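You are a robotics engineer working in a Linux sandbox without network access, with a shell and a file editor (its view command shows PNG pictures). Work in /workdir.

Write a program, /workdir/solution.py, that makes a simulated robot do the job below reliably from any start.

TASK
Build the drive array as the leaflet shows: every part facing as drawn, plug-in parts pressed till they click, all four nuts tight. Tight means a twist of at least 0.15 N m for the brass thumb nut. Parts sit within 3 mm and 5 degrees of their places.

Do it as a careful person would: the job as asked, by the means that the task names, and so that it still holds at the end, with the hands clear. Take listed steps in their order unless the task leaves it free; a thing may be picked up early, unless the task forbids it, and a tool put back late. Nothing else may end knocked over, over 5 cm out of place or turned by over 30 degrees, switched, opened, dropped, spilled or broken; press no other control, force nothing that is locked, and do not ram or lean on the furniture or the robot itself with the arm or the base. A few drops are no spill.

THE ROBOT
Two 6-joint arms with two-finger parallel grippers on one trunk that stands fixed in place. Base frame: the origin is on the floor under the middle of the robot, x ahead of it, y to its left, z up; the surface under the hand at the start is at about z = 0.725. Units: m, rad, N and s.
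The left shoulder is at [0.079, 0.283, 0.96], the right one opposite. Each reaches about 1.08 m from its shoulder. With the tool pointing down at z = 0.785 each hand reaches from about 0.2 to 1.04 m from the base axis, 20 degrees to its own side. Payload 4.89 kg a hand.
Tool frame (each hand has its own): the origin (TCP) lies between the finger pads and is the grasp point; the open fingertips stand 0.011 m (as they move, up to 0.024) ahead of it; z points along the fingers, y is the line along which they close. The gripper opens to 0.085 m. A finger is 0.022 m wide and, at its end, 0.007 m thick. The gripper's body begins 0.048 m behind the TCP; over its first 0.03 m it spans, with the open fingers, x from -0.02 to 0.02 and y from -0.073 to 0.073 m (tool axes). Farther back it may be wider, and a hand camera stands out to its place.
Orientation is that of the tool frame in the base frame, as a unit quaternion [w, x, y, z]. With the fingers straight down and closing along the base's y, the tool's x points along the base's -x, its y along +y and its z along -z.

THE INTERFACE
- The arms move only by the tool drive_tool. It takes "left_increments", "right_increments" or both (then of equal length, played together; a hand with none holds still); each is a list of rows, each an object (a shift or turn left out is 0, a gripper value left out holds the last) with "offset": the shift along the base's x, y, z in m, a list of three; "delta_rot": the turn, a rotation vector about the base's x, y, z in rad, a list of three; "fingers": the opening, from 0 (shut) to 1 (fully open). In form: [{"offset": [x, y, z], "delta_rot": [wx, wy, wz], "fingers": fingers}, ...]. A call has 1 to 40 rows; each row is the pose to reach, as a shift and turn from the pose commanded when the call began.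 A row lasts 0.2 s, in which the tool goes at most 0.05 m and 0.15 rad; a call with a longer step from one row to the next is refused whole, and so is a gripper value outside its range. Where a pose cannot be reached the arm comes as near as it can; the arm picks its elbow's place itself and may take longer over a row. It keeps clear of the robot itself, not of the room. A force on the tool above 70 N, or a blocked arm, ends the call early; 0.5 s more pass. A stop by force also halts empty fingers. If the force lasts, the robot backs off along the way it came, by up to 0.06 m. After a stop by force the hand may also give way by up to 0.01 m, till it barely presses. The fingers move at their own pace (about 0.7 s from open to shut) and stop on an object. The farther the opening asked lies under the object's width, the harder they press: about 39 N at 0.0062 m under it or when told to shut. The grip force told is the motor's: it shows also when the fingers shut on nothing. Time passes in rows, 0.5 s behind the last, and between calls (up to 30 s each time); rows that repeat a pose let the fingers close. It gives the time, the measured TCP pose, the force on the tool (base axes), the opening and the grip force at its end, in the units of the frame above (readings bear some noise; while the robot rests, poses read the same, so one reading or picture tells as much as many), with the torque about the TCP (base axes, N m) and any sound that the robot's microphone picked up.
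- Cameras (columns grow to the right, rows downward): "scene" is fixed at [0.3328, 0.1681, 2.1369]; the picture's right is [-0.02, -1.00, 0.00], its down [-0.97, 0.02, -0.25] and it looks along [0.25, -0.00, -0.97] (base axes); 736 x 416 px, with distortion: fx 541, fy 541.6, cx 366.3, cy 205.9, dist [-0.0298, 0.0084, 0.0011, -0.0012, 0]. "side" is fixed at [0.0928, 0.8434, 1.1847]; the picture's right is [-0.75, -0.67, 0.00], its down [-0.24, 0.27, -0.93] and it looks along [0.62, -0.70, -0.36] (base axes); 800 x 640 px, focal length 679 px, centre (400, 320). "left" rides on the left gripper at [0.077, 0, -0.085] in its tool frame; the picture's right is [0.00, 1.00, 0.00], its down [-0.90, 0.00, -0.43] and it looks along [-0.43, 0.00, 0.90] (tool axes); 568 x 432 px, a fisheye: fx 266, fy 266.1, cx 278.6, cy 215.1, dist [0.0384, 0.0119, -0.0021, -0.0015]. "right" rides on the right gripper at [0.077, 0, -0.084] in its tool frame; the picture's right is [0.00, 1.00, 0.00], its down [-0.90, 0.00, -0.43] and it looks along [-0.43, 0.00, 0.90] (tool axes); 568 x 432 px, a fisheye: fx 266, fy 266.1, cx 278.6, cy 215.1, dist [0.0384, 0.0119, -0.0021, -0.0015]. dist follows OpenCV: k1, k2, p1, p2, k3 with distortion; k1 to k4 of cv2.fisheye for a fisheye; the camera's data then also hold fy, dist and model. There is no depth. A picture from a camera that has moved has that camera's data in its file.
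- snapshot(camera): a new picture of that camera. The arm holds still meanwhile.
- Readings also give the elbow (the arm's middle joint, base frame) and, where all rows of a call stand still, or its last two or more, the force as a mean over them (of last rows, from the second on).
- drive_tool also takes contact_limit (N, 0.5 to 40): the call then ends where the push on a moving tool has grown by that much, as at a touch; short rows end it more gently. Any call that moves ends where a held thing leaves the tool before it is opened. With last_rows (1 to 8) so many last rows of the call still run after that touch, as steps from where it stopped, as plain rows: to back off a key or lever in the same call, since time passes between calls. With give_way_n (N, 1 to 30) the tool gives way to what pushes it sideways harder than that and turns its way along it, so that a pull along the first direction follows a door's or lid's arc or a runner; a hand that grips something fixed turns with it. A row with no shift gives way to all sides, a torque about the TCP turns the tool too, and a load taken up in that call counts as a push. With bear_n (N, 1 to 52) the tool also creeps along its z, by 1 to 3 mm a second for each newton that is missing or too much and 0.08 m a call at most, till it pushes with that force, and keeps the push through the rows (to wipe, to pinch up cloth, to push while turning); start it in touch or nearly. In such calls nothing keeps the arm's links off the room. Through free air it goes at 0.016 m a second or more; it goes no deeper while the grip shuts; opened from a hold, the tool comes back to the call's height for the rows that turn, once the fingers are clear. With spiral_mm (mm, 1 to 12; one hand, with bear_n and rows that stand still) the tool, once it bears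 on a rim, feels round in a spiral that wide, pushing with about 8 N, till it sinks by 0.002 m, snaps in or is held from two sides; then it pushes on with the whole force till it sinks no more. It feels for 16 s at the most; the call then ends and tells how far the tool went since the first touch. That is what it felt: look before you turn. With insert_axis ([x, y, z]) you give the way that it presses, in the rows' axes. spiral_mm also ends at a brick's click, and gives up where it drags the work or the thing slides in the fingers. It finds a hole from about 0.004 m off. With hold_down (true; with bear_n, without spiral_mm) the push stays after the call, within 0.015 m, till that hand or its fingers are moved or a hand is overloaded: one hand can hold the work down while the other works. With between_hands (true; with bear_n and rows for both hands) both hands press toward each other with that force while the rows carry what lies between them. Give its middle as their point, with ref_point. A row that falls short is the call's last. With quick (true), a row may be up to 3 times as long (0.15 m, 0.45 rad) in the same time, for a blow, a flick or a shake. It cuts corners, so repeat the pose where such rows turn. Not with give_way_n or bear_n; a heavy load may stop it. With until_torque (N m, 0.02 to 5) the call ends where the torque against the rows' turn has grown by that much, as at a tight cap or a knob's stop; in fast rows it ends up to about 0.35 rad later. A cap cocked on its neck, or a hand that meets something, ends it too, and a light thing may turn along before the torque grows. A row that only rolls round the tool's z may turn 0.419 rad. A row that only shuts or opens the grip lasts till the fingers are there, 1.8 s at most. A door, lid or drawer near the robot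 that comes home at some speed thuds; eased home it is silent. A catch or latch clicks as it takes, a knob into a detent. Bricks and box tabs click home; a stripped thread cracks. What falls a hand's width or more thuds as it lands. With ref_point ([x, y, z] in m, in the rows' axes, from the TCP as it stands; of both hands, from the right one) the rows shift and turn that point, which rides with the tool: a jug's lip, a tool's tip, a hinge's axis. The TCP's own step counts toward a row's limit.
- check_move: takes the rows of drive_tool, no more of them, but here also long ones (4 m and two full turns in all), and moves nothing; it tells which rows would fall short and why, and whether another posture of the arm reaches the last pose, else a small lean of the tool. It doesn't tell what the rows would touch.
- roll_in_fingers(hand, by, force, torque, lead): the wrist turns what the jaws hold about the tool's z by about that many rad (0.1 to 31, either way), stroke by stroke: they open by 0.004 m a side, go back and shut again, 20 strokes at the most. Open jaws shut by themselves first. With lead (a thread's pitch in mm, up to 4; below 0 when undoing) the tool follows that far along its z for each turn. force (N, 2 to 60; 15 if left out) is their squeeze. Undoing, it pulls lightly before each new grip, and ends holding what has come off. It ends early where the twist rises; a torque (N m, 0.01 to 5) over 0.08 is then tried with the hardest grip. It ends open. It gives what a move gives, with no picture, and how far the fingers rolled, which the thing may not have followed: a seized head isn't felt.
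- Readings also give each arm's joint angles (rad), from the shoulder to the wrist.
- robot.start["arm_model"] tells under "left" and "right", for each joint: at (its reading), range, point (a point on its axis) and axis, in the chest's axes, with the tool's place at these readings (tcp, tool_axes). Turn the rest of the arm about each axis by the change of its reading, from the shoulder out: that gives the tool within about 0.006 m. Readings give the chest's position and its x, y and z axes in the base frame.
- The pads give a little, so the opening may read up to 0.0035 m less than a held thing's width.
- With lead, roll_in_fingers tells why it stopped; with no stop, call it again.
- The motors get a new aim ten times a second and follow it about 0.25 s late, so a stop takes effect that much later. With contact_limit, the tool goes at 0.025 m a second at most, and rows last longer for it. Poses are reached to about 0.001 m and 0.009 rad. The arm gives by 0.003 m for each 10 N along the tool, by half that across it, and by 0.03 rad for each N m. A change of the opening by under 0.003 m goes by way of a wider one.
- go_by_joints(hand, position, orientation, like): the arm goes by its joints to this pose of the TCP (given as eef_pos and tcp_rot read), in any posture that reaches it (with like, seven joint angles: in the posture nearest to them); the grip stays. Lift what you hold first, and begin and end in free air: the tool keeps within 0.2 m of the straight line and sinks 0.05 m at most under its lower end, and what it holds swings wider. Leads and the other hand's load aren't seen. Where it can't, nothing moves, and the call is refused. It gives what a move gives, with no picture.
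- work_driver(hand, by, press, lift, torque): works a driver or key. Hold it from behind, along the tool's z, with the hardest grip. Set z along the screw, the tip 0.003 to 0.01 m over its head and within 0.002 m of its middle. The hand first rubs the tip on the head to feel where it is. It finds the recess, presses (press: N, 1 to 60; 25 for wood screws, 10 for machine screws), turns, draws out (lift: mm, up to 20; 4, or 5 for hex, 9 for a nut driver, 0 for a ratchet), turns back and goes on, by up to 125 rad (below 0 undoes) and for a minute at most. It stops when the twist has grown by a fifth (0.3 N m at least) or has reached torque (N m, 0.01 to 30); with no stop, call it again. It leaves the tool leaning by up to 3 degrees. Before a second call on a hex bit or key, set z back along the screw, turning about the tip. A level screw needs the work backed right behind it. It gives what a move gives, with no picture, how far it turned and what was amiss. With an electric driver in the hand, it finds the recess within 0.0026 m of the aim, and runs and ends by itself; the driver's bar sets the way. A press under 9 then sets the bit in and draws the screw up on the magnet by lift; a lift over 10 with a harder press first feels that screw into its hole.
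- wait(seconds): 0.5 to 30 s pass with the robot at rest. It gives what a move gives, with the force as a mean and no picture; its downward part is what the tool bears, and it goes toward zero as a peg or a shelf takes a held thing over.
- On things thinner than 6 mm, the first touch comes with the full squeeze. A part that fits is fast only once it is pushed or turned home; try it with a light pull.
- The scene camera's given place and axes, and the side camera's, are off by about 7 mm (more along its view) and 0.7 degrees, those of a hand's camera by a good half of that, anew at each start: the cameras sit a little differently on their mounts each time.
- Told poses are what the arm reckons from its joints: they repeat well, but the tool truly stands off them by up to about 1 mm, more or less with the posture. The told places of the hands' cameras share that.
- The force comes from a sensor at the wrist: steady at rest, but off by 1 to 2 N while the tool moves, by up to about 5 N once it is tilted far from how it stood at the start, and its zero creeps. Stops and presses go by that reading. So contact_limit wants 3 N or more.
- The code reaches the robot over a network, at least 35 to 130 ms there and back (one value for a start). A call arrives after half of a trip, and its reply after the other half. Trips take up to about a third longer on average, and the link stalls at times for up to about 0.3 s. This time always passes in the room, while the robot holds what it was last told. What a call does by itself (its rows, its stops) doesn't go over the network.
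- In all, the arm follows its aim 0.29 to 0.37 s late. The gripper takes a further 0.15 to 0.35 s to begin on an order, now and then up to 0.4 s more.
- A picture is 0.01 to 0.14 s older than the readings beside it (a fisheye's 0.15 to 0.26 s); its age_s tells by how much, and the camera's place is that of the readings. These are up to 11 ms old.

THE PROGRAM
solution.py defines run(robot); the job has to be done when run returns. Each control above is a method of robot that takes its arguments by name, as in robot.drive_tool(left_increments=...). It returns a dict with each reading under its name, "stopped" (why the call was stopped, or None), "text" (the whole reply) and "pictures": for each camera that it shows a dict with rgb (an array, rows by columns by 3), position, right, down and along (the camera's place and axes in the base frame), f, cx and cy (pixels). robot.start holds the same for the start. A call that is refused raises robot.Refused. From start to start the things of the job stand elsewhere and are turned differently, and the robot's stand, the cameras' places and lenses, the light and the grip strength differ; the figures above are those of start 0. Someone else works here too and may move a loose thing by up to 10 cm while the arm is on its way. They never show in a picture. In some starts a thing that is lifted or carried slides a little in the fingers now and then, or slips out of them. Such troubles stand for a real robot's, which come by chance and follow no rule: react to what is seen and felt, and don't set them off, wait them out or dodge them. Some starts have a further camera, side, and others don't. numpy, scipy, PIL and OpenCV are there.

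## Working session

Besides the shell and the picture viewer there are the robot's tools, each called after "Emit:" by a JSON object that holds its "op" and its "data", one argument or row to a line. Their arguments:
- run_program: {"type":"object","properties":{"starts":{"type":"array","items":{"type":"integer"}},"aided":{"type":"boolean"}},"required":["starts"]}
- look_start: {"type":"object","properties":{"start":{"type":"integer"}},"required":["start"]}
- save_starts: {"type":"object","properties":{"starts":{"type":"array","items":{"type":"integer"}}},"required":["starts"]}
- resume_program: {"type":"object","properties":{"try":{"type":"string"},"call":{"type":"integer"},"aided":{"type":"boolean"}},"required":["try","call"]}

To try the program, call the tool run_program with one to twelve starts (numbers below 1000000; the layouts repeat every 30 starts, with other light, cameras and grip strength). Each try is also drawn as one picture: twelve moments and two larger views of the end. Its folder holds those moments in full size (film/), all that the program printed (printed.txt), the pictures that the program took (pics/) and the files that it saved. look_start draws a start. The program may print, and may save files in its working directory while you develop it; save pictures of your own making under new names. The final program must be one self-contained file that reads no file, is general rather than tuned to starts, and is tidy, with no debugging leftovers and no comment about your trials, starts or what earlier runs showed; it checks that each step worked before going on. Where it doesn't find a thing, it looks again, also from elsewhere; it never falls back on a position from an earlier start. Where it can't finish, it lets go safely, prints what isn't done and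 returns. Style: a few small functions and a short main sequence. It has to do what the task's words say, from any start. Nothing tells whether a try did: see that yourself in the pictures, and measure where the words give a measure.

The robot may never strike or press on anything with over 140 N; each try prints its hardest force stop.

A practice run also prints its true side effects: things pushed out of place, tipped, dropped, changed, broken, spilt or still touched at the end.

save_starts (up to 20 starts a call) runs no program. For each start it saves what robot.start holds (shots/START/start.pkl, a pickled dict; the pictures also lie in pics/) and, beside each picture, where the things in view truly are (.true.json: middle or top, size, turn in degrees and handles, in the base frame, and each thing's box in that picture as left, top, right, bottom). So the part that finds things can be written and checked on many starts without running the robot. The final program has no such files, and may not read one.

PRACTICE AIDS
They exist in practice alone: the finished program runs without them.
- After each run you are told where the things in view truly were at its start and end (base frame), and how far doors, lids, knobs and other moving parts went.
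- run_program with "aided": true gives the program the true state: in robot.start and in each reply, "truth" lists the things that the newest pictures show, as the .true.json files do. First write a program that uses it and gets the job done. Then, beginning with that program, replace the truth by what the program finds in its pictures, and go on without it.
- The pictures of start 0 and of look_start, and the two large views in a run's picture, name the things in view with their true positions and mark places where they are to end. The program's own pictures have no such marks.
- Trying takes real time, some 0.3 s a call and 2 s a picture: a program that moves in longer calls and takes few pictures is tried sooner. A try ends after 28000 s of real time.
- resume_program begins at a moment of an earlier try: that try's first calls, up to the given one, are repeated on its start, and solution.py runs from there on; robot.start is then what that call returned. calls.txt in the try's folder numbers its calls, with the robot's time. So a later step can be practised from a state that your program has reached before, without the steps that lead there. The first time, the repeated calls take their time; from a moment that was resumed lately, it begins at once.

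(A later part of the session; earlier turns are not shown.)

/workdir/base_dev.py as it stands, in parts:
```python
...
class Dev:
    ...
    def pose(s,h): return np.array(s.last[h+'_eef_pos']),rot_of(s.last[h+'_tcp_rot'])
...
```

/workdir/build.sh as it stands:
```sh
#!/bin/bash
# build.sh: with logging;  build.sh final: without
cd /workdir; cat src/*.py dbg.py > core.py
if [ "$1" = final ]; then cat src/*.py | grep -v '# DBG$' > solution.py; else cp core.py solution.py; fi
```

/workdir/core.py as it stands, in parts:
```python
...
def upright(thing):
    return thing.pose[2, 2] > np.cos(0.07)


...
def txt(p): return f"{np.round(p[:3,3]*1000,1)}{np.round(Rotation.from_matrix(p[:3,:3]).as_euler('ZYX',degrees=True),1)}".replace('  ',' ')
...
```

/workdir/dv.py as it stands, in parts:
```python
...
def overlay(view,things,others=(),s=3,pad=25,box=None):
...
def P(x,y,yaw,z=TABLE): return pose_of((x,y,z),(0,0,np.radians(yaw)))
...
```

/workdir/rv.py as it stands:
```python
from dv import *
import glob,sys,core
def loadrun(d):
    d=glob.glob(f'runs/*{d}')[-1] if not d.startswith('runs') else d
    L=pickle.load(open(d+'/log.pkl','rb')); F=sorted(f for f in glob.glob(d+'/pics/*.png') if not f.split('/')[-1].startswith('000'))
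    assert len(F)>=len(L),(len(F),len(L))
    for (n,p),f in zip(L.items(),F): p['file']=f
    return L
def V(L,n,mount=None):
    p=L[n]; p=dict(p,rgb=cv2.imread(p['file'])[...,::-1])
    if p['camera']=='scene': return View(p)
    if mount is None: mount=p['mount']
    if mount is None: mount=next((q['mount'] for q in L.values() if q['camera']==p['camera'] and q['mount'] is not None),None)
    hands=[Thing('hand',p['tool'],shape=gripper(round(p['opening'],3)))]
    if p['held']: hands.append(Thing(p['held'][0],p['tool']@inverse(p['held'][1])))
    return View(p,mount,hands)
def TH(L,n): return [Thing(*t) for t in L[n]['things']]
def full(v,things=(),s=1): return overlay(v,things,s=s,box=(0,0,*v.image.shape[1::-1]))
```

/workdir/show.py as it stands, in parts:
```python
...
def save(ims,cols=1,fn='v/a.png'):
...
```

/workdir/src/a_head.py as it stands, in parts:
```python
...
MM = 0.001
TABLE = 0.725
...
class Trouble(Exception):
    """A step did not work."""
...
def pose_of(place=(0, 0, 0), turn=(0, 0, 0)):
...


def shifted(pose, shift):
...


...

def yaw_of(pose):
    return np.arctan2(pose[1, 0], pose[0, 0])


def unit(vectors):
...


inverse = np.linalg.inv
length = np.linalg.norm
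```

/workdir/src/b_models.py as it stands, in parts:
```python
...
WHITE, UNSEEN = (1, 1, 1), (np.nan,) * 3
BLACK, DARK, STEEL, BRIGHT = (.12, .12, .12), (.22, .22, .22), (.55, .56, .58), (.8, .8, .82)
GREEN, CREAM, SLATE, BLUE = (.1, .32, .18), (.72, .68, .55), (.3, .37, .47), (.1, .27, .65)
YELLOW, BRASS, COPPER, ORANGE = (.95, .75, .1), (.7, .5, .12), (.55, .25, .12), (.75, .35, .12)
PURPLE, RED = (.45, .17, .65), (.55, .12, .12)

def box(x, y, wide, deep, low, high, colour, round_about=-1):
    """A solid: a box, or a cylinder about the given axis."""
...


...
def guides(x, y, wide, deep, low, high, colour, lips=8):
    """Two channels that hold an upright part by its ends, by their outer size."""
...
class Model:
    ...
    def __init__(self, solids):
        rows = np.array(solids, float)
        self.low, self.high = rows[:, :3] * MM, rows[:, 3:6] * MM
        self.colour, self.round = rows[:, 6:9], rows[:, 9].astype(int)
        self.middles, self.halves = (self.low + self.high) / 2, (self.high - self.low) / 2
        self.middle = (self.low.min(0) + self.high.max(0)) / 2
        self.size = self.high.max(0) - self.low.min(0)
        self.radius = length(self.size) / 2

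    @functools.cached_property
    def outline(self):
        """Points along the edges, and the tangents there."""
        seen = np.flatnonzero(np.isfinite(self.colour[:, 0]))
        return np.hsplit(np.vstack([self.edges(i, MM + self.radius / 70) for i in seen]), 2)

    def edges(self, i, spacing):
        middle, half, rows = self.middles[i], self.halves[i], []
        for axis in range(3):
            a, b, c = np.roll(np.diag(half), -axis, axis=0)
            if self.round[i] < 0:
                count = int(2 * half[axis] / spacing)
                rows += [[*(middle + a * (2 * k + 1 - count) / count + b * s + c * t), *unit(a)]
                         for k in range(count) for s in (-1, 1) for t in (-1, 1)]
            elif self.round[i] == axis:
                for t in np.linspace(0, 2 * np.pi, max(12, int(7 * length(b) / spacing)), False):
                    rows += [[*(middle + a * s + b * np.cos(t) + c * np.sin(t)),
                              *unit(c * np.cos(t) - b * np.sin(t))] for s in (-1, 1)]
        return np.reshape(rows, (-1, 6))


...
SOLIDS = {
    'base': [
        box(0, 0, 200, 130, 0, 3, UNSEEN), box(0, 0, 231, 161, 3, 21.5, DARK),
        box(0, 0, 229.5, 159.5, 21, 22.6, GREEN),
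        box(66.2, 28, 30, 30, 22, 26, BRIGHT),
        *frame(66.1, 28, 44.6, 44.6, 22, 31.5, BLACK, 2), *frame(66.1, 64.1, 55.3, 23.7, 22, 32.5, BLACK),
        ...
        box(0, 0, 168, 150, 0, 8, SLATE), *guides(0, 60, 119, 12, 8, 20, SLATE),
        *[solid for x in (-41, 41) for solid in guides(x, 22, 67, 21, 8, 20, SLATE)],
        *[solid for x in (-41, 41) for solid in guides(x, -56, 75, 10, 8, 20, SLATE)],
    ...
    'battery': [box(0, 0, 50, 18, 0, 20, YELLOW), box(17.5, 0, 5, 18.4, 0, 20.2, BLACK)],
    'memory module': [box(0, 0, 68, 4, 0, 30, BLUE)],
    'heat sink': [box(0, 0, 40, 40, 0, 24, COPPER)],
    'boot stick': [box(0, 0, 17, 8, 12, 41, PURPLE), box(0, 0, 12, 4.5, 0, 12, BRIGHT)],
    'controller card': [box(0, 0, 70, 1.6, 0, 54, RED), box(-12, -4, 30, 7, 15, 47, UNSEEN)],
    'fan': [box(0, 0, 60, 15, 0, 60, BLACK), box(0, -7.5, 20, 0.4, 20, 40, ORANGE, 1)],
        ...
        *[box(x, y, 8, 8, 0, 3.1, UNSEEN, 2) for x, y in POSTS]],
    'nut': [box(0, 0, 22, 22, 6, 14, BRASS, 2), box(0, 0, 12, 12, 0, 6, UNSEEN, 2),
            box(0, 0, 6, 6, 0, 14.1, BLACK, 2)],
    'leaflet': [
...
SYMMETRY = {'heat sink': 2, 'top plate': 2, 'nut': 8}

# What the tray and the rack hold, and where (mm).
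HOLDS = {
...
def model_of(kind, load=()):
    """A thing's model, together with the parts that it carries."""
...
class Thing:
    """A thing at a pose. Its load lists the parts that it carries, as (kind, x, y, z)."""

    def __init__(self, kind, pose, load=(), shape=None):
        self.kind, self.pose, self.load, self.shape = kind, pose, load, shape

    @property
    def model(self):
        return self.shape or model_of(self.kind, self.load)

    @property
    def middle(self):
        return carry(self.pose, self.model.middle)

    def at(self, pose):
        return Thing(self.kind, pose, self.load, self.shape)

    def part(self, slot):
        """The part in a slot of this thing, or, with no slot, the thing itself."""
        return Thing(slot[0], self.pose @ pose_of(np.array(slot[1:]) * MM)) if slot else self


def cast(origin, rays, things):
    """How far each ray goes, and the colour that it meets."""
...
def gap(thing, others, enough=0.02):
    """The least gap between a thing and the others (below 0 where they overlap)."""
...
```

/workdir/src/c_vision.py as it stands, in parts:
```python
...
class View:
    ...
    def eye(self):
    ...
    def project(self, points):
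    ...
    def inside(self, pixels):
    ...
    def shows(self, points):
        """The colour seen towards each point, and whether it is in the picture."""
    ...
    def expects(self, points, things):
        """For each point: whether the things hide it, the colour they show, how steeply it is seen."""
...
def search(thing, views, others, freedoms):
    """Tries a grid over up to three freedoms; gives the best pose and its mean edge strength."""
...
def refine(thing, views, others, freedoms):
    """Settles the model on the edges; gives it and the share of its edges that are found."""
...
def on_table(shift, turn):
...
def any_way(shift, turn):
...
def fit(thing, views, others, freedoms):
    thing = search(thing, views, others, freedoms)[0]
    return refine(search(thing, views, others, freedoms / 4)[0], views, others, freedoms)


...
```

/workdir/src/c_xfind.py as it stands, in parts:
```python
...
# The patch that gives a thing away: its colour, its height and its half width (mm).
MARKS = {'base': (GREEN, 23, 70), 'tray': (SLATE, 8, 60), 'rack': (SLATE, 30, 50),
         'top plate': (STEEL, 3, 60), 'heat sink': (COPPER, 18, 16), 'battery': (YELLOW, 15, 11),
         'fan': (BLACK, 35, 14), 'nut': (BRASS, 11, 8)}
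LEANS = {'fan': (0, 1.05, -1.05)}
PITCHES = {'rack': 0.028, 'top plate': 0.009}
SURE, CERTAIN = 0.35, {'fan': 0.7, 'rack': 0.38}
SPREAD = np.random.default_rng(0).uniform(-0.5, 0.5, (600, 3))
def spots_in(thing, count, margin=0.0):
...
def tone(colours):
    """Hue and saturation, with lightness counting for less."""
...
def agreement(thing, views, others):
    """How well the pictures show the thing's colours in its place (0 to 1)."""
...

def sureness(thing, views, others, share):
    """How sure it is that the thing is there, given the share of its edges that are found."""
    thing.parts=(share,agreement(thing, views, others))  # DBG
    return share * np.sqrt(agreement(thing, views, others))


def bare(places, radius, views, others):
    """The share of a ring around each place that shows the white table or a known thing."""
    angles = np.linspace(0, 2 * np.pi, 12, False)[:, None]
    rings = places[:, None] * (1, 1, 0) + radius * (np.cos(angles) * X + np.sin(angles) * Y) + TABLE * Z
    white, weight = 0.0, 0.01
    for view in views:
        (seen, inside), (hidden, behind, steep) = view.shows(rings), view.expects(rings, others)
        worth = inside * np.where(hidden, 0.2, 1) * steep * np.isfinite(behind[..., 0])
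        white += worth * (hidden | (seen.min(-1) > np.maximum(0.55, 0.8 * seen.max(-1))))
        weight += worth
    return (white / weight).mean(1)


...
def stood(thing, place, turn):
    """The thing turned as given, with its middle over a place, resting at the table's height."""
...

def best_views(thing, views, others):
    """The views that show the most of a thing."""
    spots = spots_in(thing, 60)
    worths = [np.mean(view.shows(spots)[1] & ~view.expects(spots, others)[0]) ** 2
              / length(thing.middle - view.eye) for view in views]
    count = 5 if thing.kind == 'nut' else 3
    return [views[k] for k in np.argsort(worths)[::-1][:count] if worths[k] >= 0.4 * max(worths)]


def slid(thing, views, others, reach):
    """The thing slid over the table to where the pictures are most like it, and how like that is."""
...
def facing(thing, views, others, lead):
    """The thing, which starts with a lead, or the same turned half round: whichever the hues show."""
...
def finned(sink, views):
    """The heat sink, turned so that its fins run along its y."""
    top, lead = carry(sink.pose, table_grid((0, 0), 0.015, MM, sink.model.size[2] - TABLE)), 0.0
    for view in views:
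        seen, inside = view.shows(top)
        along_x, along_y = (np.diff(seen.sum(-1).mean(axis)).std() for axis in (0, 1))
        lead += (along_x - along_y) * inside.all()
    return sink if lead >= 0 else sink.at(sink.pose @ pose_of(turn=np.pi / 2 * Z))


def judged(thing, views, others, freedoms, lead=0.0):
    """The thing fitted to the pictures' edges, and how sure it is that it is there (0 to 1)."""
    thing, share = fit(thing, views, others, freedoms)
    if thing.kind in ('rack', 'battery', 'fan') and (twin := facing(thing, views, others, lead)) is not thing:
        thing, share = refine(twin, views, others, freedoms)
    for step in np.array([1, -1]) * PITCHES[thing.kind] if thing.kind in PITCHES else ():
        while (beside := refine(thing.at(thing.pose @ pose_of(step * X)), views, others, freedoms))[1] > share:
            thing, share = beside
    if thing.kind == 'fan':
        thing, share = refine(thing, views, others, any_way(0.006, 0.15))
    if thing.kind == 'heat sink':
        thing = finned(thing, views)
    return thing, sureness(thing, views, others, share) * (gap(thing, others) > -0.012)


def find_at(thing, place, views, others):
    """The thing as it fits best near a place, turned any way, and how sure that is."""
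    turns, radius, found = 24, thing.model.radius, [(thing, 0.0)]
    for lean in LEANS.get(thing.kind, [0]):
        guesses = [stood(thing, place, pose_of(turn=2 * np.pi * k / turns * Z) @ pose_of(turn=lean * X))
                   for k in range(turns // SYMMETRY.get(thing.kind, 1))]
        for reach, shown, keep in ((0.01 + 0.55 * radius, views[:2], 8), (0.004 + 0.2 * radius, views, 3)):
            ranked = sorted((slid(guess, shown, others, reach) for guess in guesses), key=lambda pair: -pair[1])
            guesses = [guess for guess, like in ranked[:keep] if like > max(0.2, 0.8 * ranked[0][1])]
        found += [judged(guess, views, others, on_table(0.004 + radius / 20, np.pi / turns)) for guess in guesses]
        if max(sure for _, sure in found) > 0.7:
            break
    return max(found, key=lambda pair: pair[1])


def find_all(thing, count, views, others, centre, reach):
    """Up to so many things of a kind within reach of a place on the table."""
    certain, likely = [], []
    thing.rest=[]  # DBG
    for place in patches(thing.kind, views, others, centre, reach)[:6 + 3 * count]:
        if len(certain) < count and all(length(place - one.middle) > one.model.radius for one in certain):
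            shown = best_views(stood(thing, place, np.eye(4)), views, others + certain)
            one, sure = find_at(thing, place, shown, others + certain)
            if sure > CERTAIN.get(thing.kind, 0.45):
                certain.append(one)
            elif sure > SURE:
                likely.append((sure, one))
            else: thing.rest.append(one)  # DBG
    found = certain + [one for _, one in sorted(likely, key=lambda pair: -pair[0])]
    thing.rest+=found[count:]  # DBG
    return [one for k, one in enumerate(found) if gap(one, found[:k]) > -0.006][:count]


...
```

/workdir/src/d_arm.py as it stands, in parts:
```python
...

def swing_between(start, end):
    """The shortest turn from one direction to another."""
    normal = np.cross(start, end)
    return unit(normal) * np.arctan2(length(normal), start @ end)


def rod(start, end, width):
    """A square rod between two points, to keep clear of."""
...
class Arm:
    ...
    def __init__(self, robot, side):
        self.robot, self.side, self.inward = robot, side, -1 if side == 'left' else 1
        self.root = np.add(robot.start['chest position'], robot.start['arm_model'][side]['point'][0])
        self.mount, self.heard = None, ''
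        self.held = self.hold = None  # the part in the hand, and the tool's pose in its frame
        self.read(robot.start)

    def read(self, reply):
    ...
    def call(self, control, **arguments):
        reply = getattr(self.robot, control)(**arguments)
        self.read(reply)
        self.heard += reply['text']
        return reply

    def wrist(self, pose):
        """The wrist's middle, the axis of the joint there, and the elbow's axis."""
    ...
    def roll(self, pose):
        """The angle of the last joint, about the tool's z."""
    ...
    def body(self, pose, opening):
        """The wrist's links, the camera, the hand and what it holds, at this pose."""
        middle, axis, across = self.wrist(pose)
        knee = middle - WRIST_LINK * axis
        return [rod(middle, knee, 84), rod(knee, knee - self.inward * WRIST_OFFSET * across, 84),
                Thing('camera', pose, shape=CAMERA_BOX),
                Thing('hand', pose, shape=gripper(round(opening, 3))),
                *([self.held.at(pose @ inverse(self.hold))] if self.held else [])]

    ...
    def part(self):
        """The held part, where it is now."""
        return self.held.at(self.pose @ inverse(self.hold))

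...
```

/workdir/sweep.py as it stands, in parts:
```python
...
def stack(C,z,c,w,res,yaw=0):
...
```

View /workdir/v/a.png

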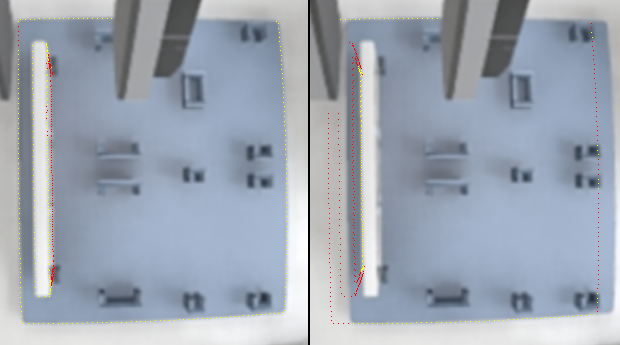

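```bash
cd /workdir && cp -r src src_011 && cat > ed.py <<'E'
def sub(fn,a,b,n=1):
    s=open(fn).read(); assert s.count(a)>=1,(fn,a); open(fn,'w').write(s.replace(a,b) if n==0 else s.replace(a,b,n))
def cut(fn,a,b,new):
    s=open(fn).read(); i=s.index(a); j=s.index(b,i+1) if b else len(s); open(fn,'w').write(s[:i]+new+s[j:])
E
python - <<'E'
from ed import *
f='src/b_models.py'
sub(f,"""    'memory module': [box(0, 0, 68, 4, 0, 30, BLUE)],""","""    'memory module': [box(0, 0, 68, 4, 5, 30, BLUE), box(0, 0, 68, 1.6, 0, 5, CONTACTS),
                      box(0, -2, 35, 0.2, 10, 24, BRIGHT)],""")
sub(f,"box(0, 0, 12, 4.5, 0, 12, BRIGHT)],","box(0, 0, 12, 4.5, 0, 12, BRIGHT),\n                   box(0, -4, 8, 0.2, 18, 36, BRIGHT)],")
sub(f,"box(-12, -4, 30, 7, 15, 47, UNSEEN)],","box(-12, -4, 30, 7, 15, 47, UNSEEN),\n                        box(0, 0, 42, 1.7, 0, 4, CONTACTS), box(20, -1, 12, 1, 31, 43, BLACK)],")
sub(f,"PURPLE, RED = (.45, .17, .65), (.55, .12, .12)","PURPLE, RED, CONTACTS = (.45, .17, .65), (.55, .12, .12), (.45, .38, .2)")
sub(f,"box(0, 0, 12, 12, 0, 6, UNSEEN, 2)","box(0, 0, 15, 15, 0, 6, BRASS, 2)")
sub(f,"box(0, 0, 6, 6, 0, 14.1, BLACK, 2)","box(0, 0, 6, 6, -0.1, 14.1, BLACK, 2)")
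sub(f,"guides(x, 22, 67, 21, 8, 20, SLATE)","guides(x, 22, 67, 21, 8, 20, SLATE, 6)")
sub(f,'''    def edges(self, i, spacing):''','''    @functools.cached_property
    def skin(self):
        """Points on the surface, from the middle, with the side that they face and their colour."""
        steps, rows = np.arange(-self.radius, self.radius, np.sqrt(self.size @ np.roll(self.size, 1) / 160)), []
        for axis, sign in itertools.product(range(3), (-1, 1)):
            normal, a, b = sign * np.roll(np.eye(3), -axis, axis=0)
            rays = unit(np.array([s * a + t * b - 10 * normal for s in steps for t in steps]))
            depths, colours = cast(self.middle + 10 * normal, rays, [Thing('', np.eye(4), shape=self)])
            rows += [[*(10 * normal + depth * ray), *normal, *colour]
                     for depth, ray, colour in zip(depths, rays, colours) if np.isfinite(depth + colour[0])]
        return np.hsplit(np.array(rows), 3)

    def edges(self, i, spacing):''')
sub(f,'''    def __init__(self, kind, pose, load=(), shape=None):
        self.kind, self.pose, self.load, self.shape = kind, pose, load, shape
''','''    def __init__(self, kind, pose, load=(), shape=None, fallen=False):
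        self.kind, self.pose, self.load, self.shape, self.fallen = kind, pose, load, shape, fallen
''')
sub(f,"return Thing(self.kind, pose, self.load, self.shape)","return Thing(self.kind, pose, self.load, self.shape, self.fallen)")
sub(f,'''    def at(self, pose):''','''    @property
    def rest(self):
        """Which of the RESTS the thing is nearest to."""
        return int(np.argmax(RESTS[:, 2, :3] @ self.pose[2, :3]))

    def at(self, pose):''')
sub(f,'''# What the tray and the rack hold''','''# The turns that lay a part on each of its sides; the first leaves it upright.
RESTS = np.array([pose_of(turn=np.pi / 2 * turn) for turn in (0 * X, X, -X, Y, -Y, 2 * X)])

# What the tray and the rack hold''')
sub(f,'''    """A thing at a pose. Its load lists the parts that it carries, as (kind, x, y, z)."""''','''    """A thing at a pose. Its load lists the parts that it carries, as (kind, x, y, z).

    A fallen part may lie any way, and on top of other things.
    """''')
f='src/a_head.py'
sub(f,'''def yaw_of(pose):''','''def swing_between(start, end):
    """The shortest turn from one direction to another."""
    normal = np.cross(start, end)
    return unit(normal) * np.arctan2(length(normal), start @ end)


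def yaw_of(pose):''')
f='src/d_arm.py'
cut(f,'def swing_between','def rod','')
sub(f,"""        self.held = self.hold = None  # the part in the hand, and the tool's pose in its frame""","""        self.held = self.grip = None  # the part in the hand, at the pose that it came from, and its grip""")
sub(f,"self.held.at(pose @ inverse(self.hold))","self.held.at(pose @ inverse(self.grip.pose))")
sub(f,"self.held.at(self.pose @ inverse(self.hold))","self.held.at(self.pose @ inverse(self.grip.pose))")
sub(f,'''        self.heard += reply['text']
''','''        self.heard += reply['text']
        if self.held and 'left the tool' in (reply['stopped'] or ''):
            raise Trouble(f'the {self.held.kind} slipped out of the fingers')
''')
f='src/c_vision.py'
sub(f,'''    thing = search(thing, views, others, freedoms)[0]
    return refine(search(thing, views, others, freedoms / 4)[0], views, others, freedoms)
''','''    """Settles the model both from where it is and from the best place of a grid; gives the better fit."""
    searched = search(search(thing, views, others, freedoms)[0], views, others, freedoms / 4)[0]
    return max((refine(one, views, others, freedoms) for one in (searched, thing)), key=lambda pair: pair[1])
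''')
f='src/c_xfind.py'
cut(f,"MARKS = {","LEANS =","""MARKS = {'base': (GREEN, 23, 70), 'tray': (SLATE, 8, 60), 'rack': (SLATE, 30, 50),
         'top plate': (STEEL, 3, 60), 'heat sink': (COPPER, 18, 16), 'battery': (YELLOW, 15, 11),
         'fan': (BLACK, 35, 14), 'nut': (BRASS, 11, 8), 'memory module': (BLUE, 12, 18),
         'boot stick': (PURPLE, 12, 9), 'controller card': (RED, 12, 25), 'dust filter': (DARK, 12, 30),
         'drive': ((.3, .36, .38), 15, 30)}
""")
cut(f,"def sureness","def bare",'''def in_sight(thing, view, others):
    """The share of a thing that a view shows."""
    spots = spots_in(thing, 60)
    return np.mean(view.shows(spots)[1] & ~view.expects(spots, others)[0])


''')
cut(f,"    spots = spots_in(thing, 60)\n    worths","    count = 5",'''    worths = [in_sight(thing, view, others) ** 2 / length(thing.middle - view.eye) for view in views]
''')
sub(f,"count = 5 if thing.kind == 'nut' else 3","count = 5 if thing.kind == 'nut' or thing.fallen else 3")
sub(f,'''def best_views(''','''def settled(thing):
    """The thing laid flat on the table, if it all but lies so."""
    swing = swing_between(thing.pose[:3, :3] @ RESTS[thing.rest, 2, :3], Z)
    flat = stood(thing, thing.middle, pose_of(turn=swing) @ shifted(thing.pose, -thing.pose[:3, 3]))
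    return flat if length(swing) < 0.07 and length(flat.middle - thing.middle) < 0.003 else thing


def best_views(''')
sub(f,"(np.diff(seen.sum(-1).mean(axis)).std() for axis in (0, 1))","(np.median(abs(np.diff(seen.sum(-1).mean(axis), 2))) for axis in (0, 1))")
cut(f,"def judged","def find_all",'''def judged(thing, views, others, freedoms, lead=0.0):
    """The thing fitted to the pictures' edges, and how sure it is that it is there (0 to 1)."""
    thing, share = fit(thing, views, others, freedoms)
    if thing.kind in ('rack', 'battery', 'fan') and (twin := facing(thing, views, others, lead)) is not thing:
        thing, share = refine(twin, views, others, freedoms)
    for step in np.array([1, -1]) * PITCHES[thing.kind] if thing.kind in PITCHES else ():
        while (beside := refine(thing.at(thing.pose @ pose_of(step * X)), views, others, freedoms))[1] > share:
            thing, share = beside
    if thing.kind == 'fan' or thing.fallen:
        thing = settled(refine(thing, views, others, any_way(0.006, 0.15))[0])
        thing, share = refine(thing, views, others, freedoms)
    if thing.kind == 'heat sink':
        thing = finned(thing, views)
    thing.parts=(share,agreement(thing, views, others))  # DBG
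    plausible = gap(thing, others) > -0.012 and max(in_sight(thing, view, others) for view in views) > 0.45
    return thing, share * np.sqrt(agreement(thing, views, others)) * plausible


def gain_map(view, colours, others, place, reach):
    """For the pixels around a place: their corner, the depth of what is known to lie there, and how
    much better each colour accounts for them than that does."""
    corners = view.project(place + reach * np.array(list(itertools.product((-1, 1), repeat=3))))
    low, high = np.clip([corners.min(0), corners.max(0)], 0, view.image.shape[1::-1]).astype(int)
    pixels = np.stack(np.meshgrid(*np.ogrid[low[0]:high[0] + 3, low[1]:high[1] + 3]), -1).astype(float)
    depth, behind = cast(view.eye, view.rays(pixels).reshape(-1, 3), [*others, *view.hands])
    seen = tone(view.colours(pixels))[:, :, None]
    known, own = (np.minimum(length(seen - tone(one), axis=-1), 0.7)
                  for one in (behind.reshape(len(pixels), -1, 1, 3), colours))
    return low, depth.reshape(pixels.shape[:2]), np.nan_to_num(known - own) * view.inside(pixels)[..., None]


def tumbled(thing, place, views, others):
    """The part, lying any way near a place, as it best accounts for the pictures' colours."""
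    model, random = thing.model, np.random.default_rng(0)
    points, normals, colours = model.skin
    colours, which = np.unique(colours, axis=0, return_inverse=True)
    maps = [gain_map(view, colours, others, place, model.radius + 0.04) for view in views]

    def gains(turns, middles):
        spots, facings = (np.einsum('nij,pj->npi', turns.as_matrix(), one) for one in (points, normals))
        middles[:, 2] = np.maximum(middles[:, 2], TABLE - spots[..., 2].min(1))
        total = 0
        for view, (corner, depth, gain) in zip(views, maps):
            away = spots + middles[:, None] - view.eye
            pixels = np.rint(view.project(away + view.eye) - corner).astype(int)
            column, row = np.clip(pixels, 0, np.array(depth.shape[::-1]) - 1).transpose(2, 0, 1)
            shown = np.maximum(-(unit(away) * facings).sum(-1), 0) * (length(away, axis=-1) < depth[row, column] + MM)
            total += (shown * gain[row, column, which.ravel()]).sum(1)
        return total

    cube = Rotation.create_group('O')
    turns = Rotation.from_rotvec(random.uniform(0, 7, (2000, 1)) * Z) * cube[random.integers(24, size=2000)]
    middles = place + random.uniform((-0.03, -0.03, -0.04), (0.03, 0.03, 0.06), (2000, 3))
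    for scale in np.geomspace(1, 0.03, 24):
        best = np.tile(np.argsort(-gains(turns, middles))[:30], 10)
        steps = scale * random.normal(size=(300, 6)) * (np.arange(300) >= 30)[:, None]
        turns = Rotation.from_rotvec(0.35 * steps[:, :3]) * turns[best]
        turns[240:] = turns[240:] * cube[random.integers(24, size=60)]
        middles = middles[best] + (0.004 + model.radius / 6) * steps[:, 3:]
    return thing.at(pose_of(middles[0], turns[0].as_rotvec()) @ pose_of(-model.middle))


def find_at(thing, place, views, others):
    """The thing as it fits best near a place, turned any way, and how sure that is."""
    if thing.fallen:
        return judged(tumbled(thing, place, views, others), views, others, on_table(0.004, 0.1), lead=25)
    turns, radius, found = 24, thing.model.radius, [(thing, 0.0)]
    for lean in LEANS.get(thing.kind, [0]):
        guesses = [stood(thing, place, pose_of(turn=2 * np.pi * k / turns * Z) @ pose_of(turn=lean * X))
                   for k in range(turns // SYMMETRY.get(thing.kind, 1))]
        for reach, shown, keep in ((0.01 + 0.55 * radius, views[:2], 8), (0.004 + 0.2 * radius, views, 3)):
            ranked = sorted((slid(guess, shown, others, reach) for guess in guesses), key=lambda pair: -pair[1])
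            guesses = [guess for guess, like in ranked[:keep] if like > max(0.2, 0.8 * ranked[0][1])]
        found += [judged(guess, views, others, on_table(0.004 + radius / 20, np.pi / turns)) for guess in guesses]
        if max(sure for _, sure in found) > 0.7:
            break
    return max(found, key=lambda pair: pair[1])


''')
E
./build.sh; export OMP_NUM_THREADS=1 OPENBLAS_NUM_THREADS=1; cat > t2.py <<'E'
from rv import *
import time
for k in SOLIDS:
    if k in MARKS and k not in('base','tray','rack'): print(k,len(model_of(k).skin[0]),end='; ')
L=loadrun('011_start134')
for kind,a,b in (('nut',391,399),('memory module',133,140),('top plate',374,381)):
    ns=[n for n in L if a<n<b]; vs=[V(L,n) for n in ns]; th=TH(L,ns[0]); t=Thing(kind,np.eye(4),fallen=True); t0=time.time()
    F=find_all(t,1,vs,th,L[a-2]['tool'][:3,3],.18); print(ns,[(txt(f),f.middle.round(4),f.parts) for f in F],[(txt(f),f.parts) for f in t.rest],time.time()-t0)
ok=[]
for d in sorted(glob.glob('runs/011*')):
    L=loadrun(d)
    for n,p in L.items():
        t=next((Thing(*t) for t in p['things'] if t[0]=='heat sink'),None)
        tr=[q for q in p['truth'] or [] if 'sink' in q['name']]
        if t and tr and length(p['tool'][:2,3]-t.middle[:2])<.09:
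            t=t.at(P(*tr[0]['centre'][:2],tr[0]['yaw'])); ok.append(int(finned(t,[V(L,n)]) is t))
print(ok)
E
python t2.py
```

```text
battery 328; memory module 338; heat sink 320; boot stick 279; controller card 224; fan 280; dust filter 322; drive 328; top plate 237; nut 272; Traceback (most recent call last):
  File "/workdir/t2.py", line 8, in <module>
    F=find_all(t,1,vs,th,L[a-2]['tool'][:3,3],.18); print(ns,[(txt(f),f.middle.round(4),f.parts) for f in F],[(txt(f),f.parts) for f in t.rest],time.time()-t0)
  File "/workdir/core.py", line 753, in find_all
    thing.rest=[]  # DBG
    ^^^^^^^^^^
AttributeError: property 'rest' of 'Thing' object has no setter
```

```bash
cd /workdir && sed -i 's/thing\.rest=\[\]/thing.spare=[]/; s/thing\.rest\.append/thing.spare.append/; s/thing\.rest+=/thing.spare+=/' src/c_xfind.py && sed -i 's/in t\.rest\]/in t.spare]/' t2.py && sed -i 's/q\.rest/q.spare/g' sv2.py && ./build.sh; export OMP_NUM_THREADS=1 OPENBLAS_NUM_THREADS=1; python t2.py
```

```text
battery 328; memory module 338; heat sink 320; boot stick 279; controller card 224; fan 280; dust filter 322; drive 328; top plate 237; nut 272; [393, 396, 398] [('nut [ 573.6 -216.7  729.5] [  3.45 -15.48 -73.56]', array([ 0.5727, -0.21  ,  0.7315]), (np.float64(0.49407114624505927), np.float64(0.7047586132567449)))] [('nut [ 541.7 -178.   819.4] [132.02 -47.39  30.12]', (np.float64(0.12380952380952381), np.float64(0.21473755035985692))), ('nut [ 691.9 -145.8  734.2] [-117.79   71.78   53.98]', (np.float64(0.1111111111111111), np.float64(0.025025549384349782))), ('nut [ 683.5 -152.   739.1] [ 141.52    0.   -180.  ]', (np.float64(0.08860759493670886), np.float64(0.014435983092266645))), ('nut [ 692.1 -146.9  734.3] [101.39  11.76 -79.29]', (np.float64(0.09859154929577464), np.float64(0.02268313943381634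))), ('nut [ 687.8 -117.   733.7] [ 99.69   0.67 -77.17]', (np.float64(0.23880597014925373), np.float64(0.016902127463873373))), ('nut [ 616.  -215.7  844.6] [-120.07  -42.68  130.17]', (np.float64(0.08896797153024912), np.float64(0.10049390488677136))), ('nut [528.2 -53.3 806.9] [ 114.62  -25.72 -134.44]', (np.float64(0.08333333333333333), np.float64(0.2486675733030085))), ('nut [ 521.6 -389.2  739.3] [  -4.79    6.2  -178.78]', (np.float64(0.05818181818181818), np.float64(0.23884414292834097)))] 17.56704020500183
[134, 136, 139] [] [('memory module [794.6 -69.5 727. ] [-87.87   0.   -90.  ]', (0.0, 0.0)), ('memory module [804.4 -41.6 727.1] [31.08  0.   90.  ]', (0.0, 0.0)), ('memory module [ 589.2 -138.   786.2] [  12.13   -5.53 -137.48]', (np.float64(0.04395604395604396), np.float64(0.3344767920256449))), ('memory module [546.8 131.3 802.4] [ 34.21 -19.95 -47.04]', (np.float64(0.0), np.float64(0.7562105747290122)))] 9.185564517974854
[375, 377, 380] [] [('top plate [833.9 354.7 760.4] [ -95.08  -12.04 -176.3 ]', (np.float64(0.18733850129198967), np.float64(0.4758025023017915)))] 9.350389242172241
[1, 1, 1, 1, 1, 1, 1, 1, 1, 1, 1, 1, 1, 1, 1, 1, 1, 1, 1, 1, 1, 1, 1, 1, 1, 1, 1, 1, 1, 1, 1, 1, 1, 1, 1, 1, 1, 1, 1, 1, 1, 1, 1]
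```

```bash
cd /workdir && python - <<'E'
from ed import *
f='src/c_xfind.py'
cut(f,"    seen = tone(view.colours(pixels))[:, :, None]","\n\ndef tumbled",'''    known = tone(behind.reshape(len(pixels), -1, 1, 3))
    change, expected = tone(view.colours(pixels))[:, :, None] - known, tone(colours) - known
    ratio = np.clip((change * expected).sum(-1) / ((expected ** 2).sum(-1) + 1e-6), 0.5, 1.4)[..., None]
    gain = np.minimum(length(change, axis=-1), 0.5) - np.minimum(length(change - ratio * expected, axis=-1), 0.5)
    return low, depth.reshape(pixels.shape[:2]), np.nan_to_num(gain) * view.inside(pixels)[..., None]
''')
E
./build.sh; export OMP_NUM_THREADS=1 OPENBLAS_NUM_THREADS=1; cat > t2.py <<'E'
from rv import *
import time
L=loadrun('011_start134'); ims=[]
for kind,a,b,pl in (('nut',391,399,(.573,-.207,.735)),('memory module',133,140,(.784,-.059,.737)),('top plate',374,381,(.825,.395,.73))):
    ns=[n for n in L if a<n<b]; vs=[V(L,n) for n in ns]; th=TH(L,ns[0]); t=Thing(kind,np.eye(4),fallen=True); t0=time.time()
    f=tumbled(t,np.array(pl),vs,th); g,s=judged(f,vs,th,on_table(.004,.1),25); print(txt(f),txt(g),g.middle.round(4),g.parts,time.time()-t0)
    for v in vs:
        im=overlay(v,[g],th,s=3,pad=20); k=220/max(im.shape); ims.append(cv2.resize(im,None,fx=k,fy=k))
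    for v in vs:
        lo,d,G=gain_map(v,t.model.colour[:1],th,np.array(pl),t.model.radius+.02); im=np.repeat((128+250*G).clip(0,255).astype(np.uint8),3,2)[::-1,::-1]; k=220/max(im.shape); ims.append(cv2.resize(im,None,fx=k,fy=k))
show.save(ims,6)
E
python t2.py
```

```text
nut [ 573.7 -210.3  727. ] [145.74  16.53  -0.18] nut [ 573.9 -209.6  723.1] [144.7   12.73   3.17] [ 0.5729 -0.2084  0.7299] (np.float64(0.5809859154929577), np.float64(0.6510798726910754)) 2.161282777786255
memory module [770.1 -81.3 728.3] [73.15 -1.23 87.45] memory module [771.9 -81.4 727.1] [74.78 -0.   90.  ] [ 0.7864 -0.0853  0.7271] (0.0, 0.0) 3.4217116832733154
top plate [833.8 341.4 757. ] [ 92.08   7.08 178.59] top plate [834.7 345.8 758. ] [ 91.42   7.12 173.84] [0.8362 0.3441 0.7442] (np.float64(0.19807427785419532), np.float64(0.504334615555656)) 9.235743522644043
```

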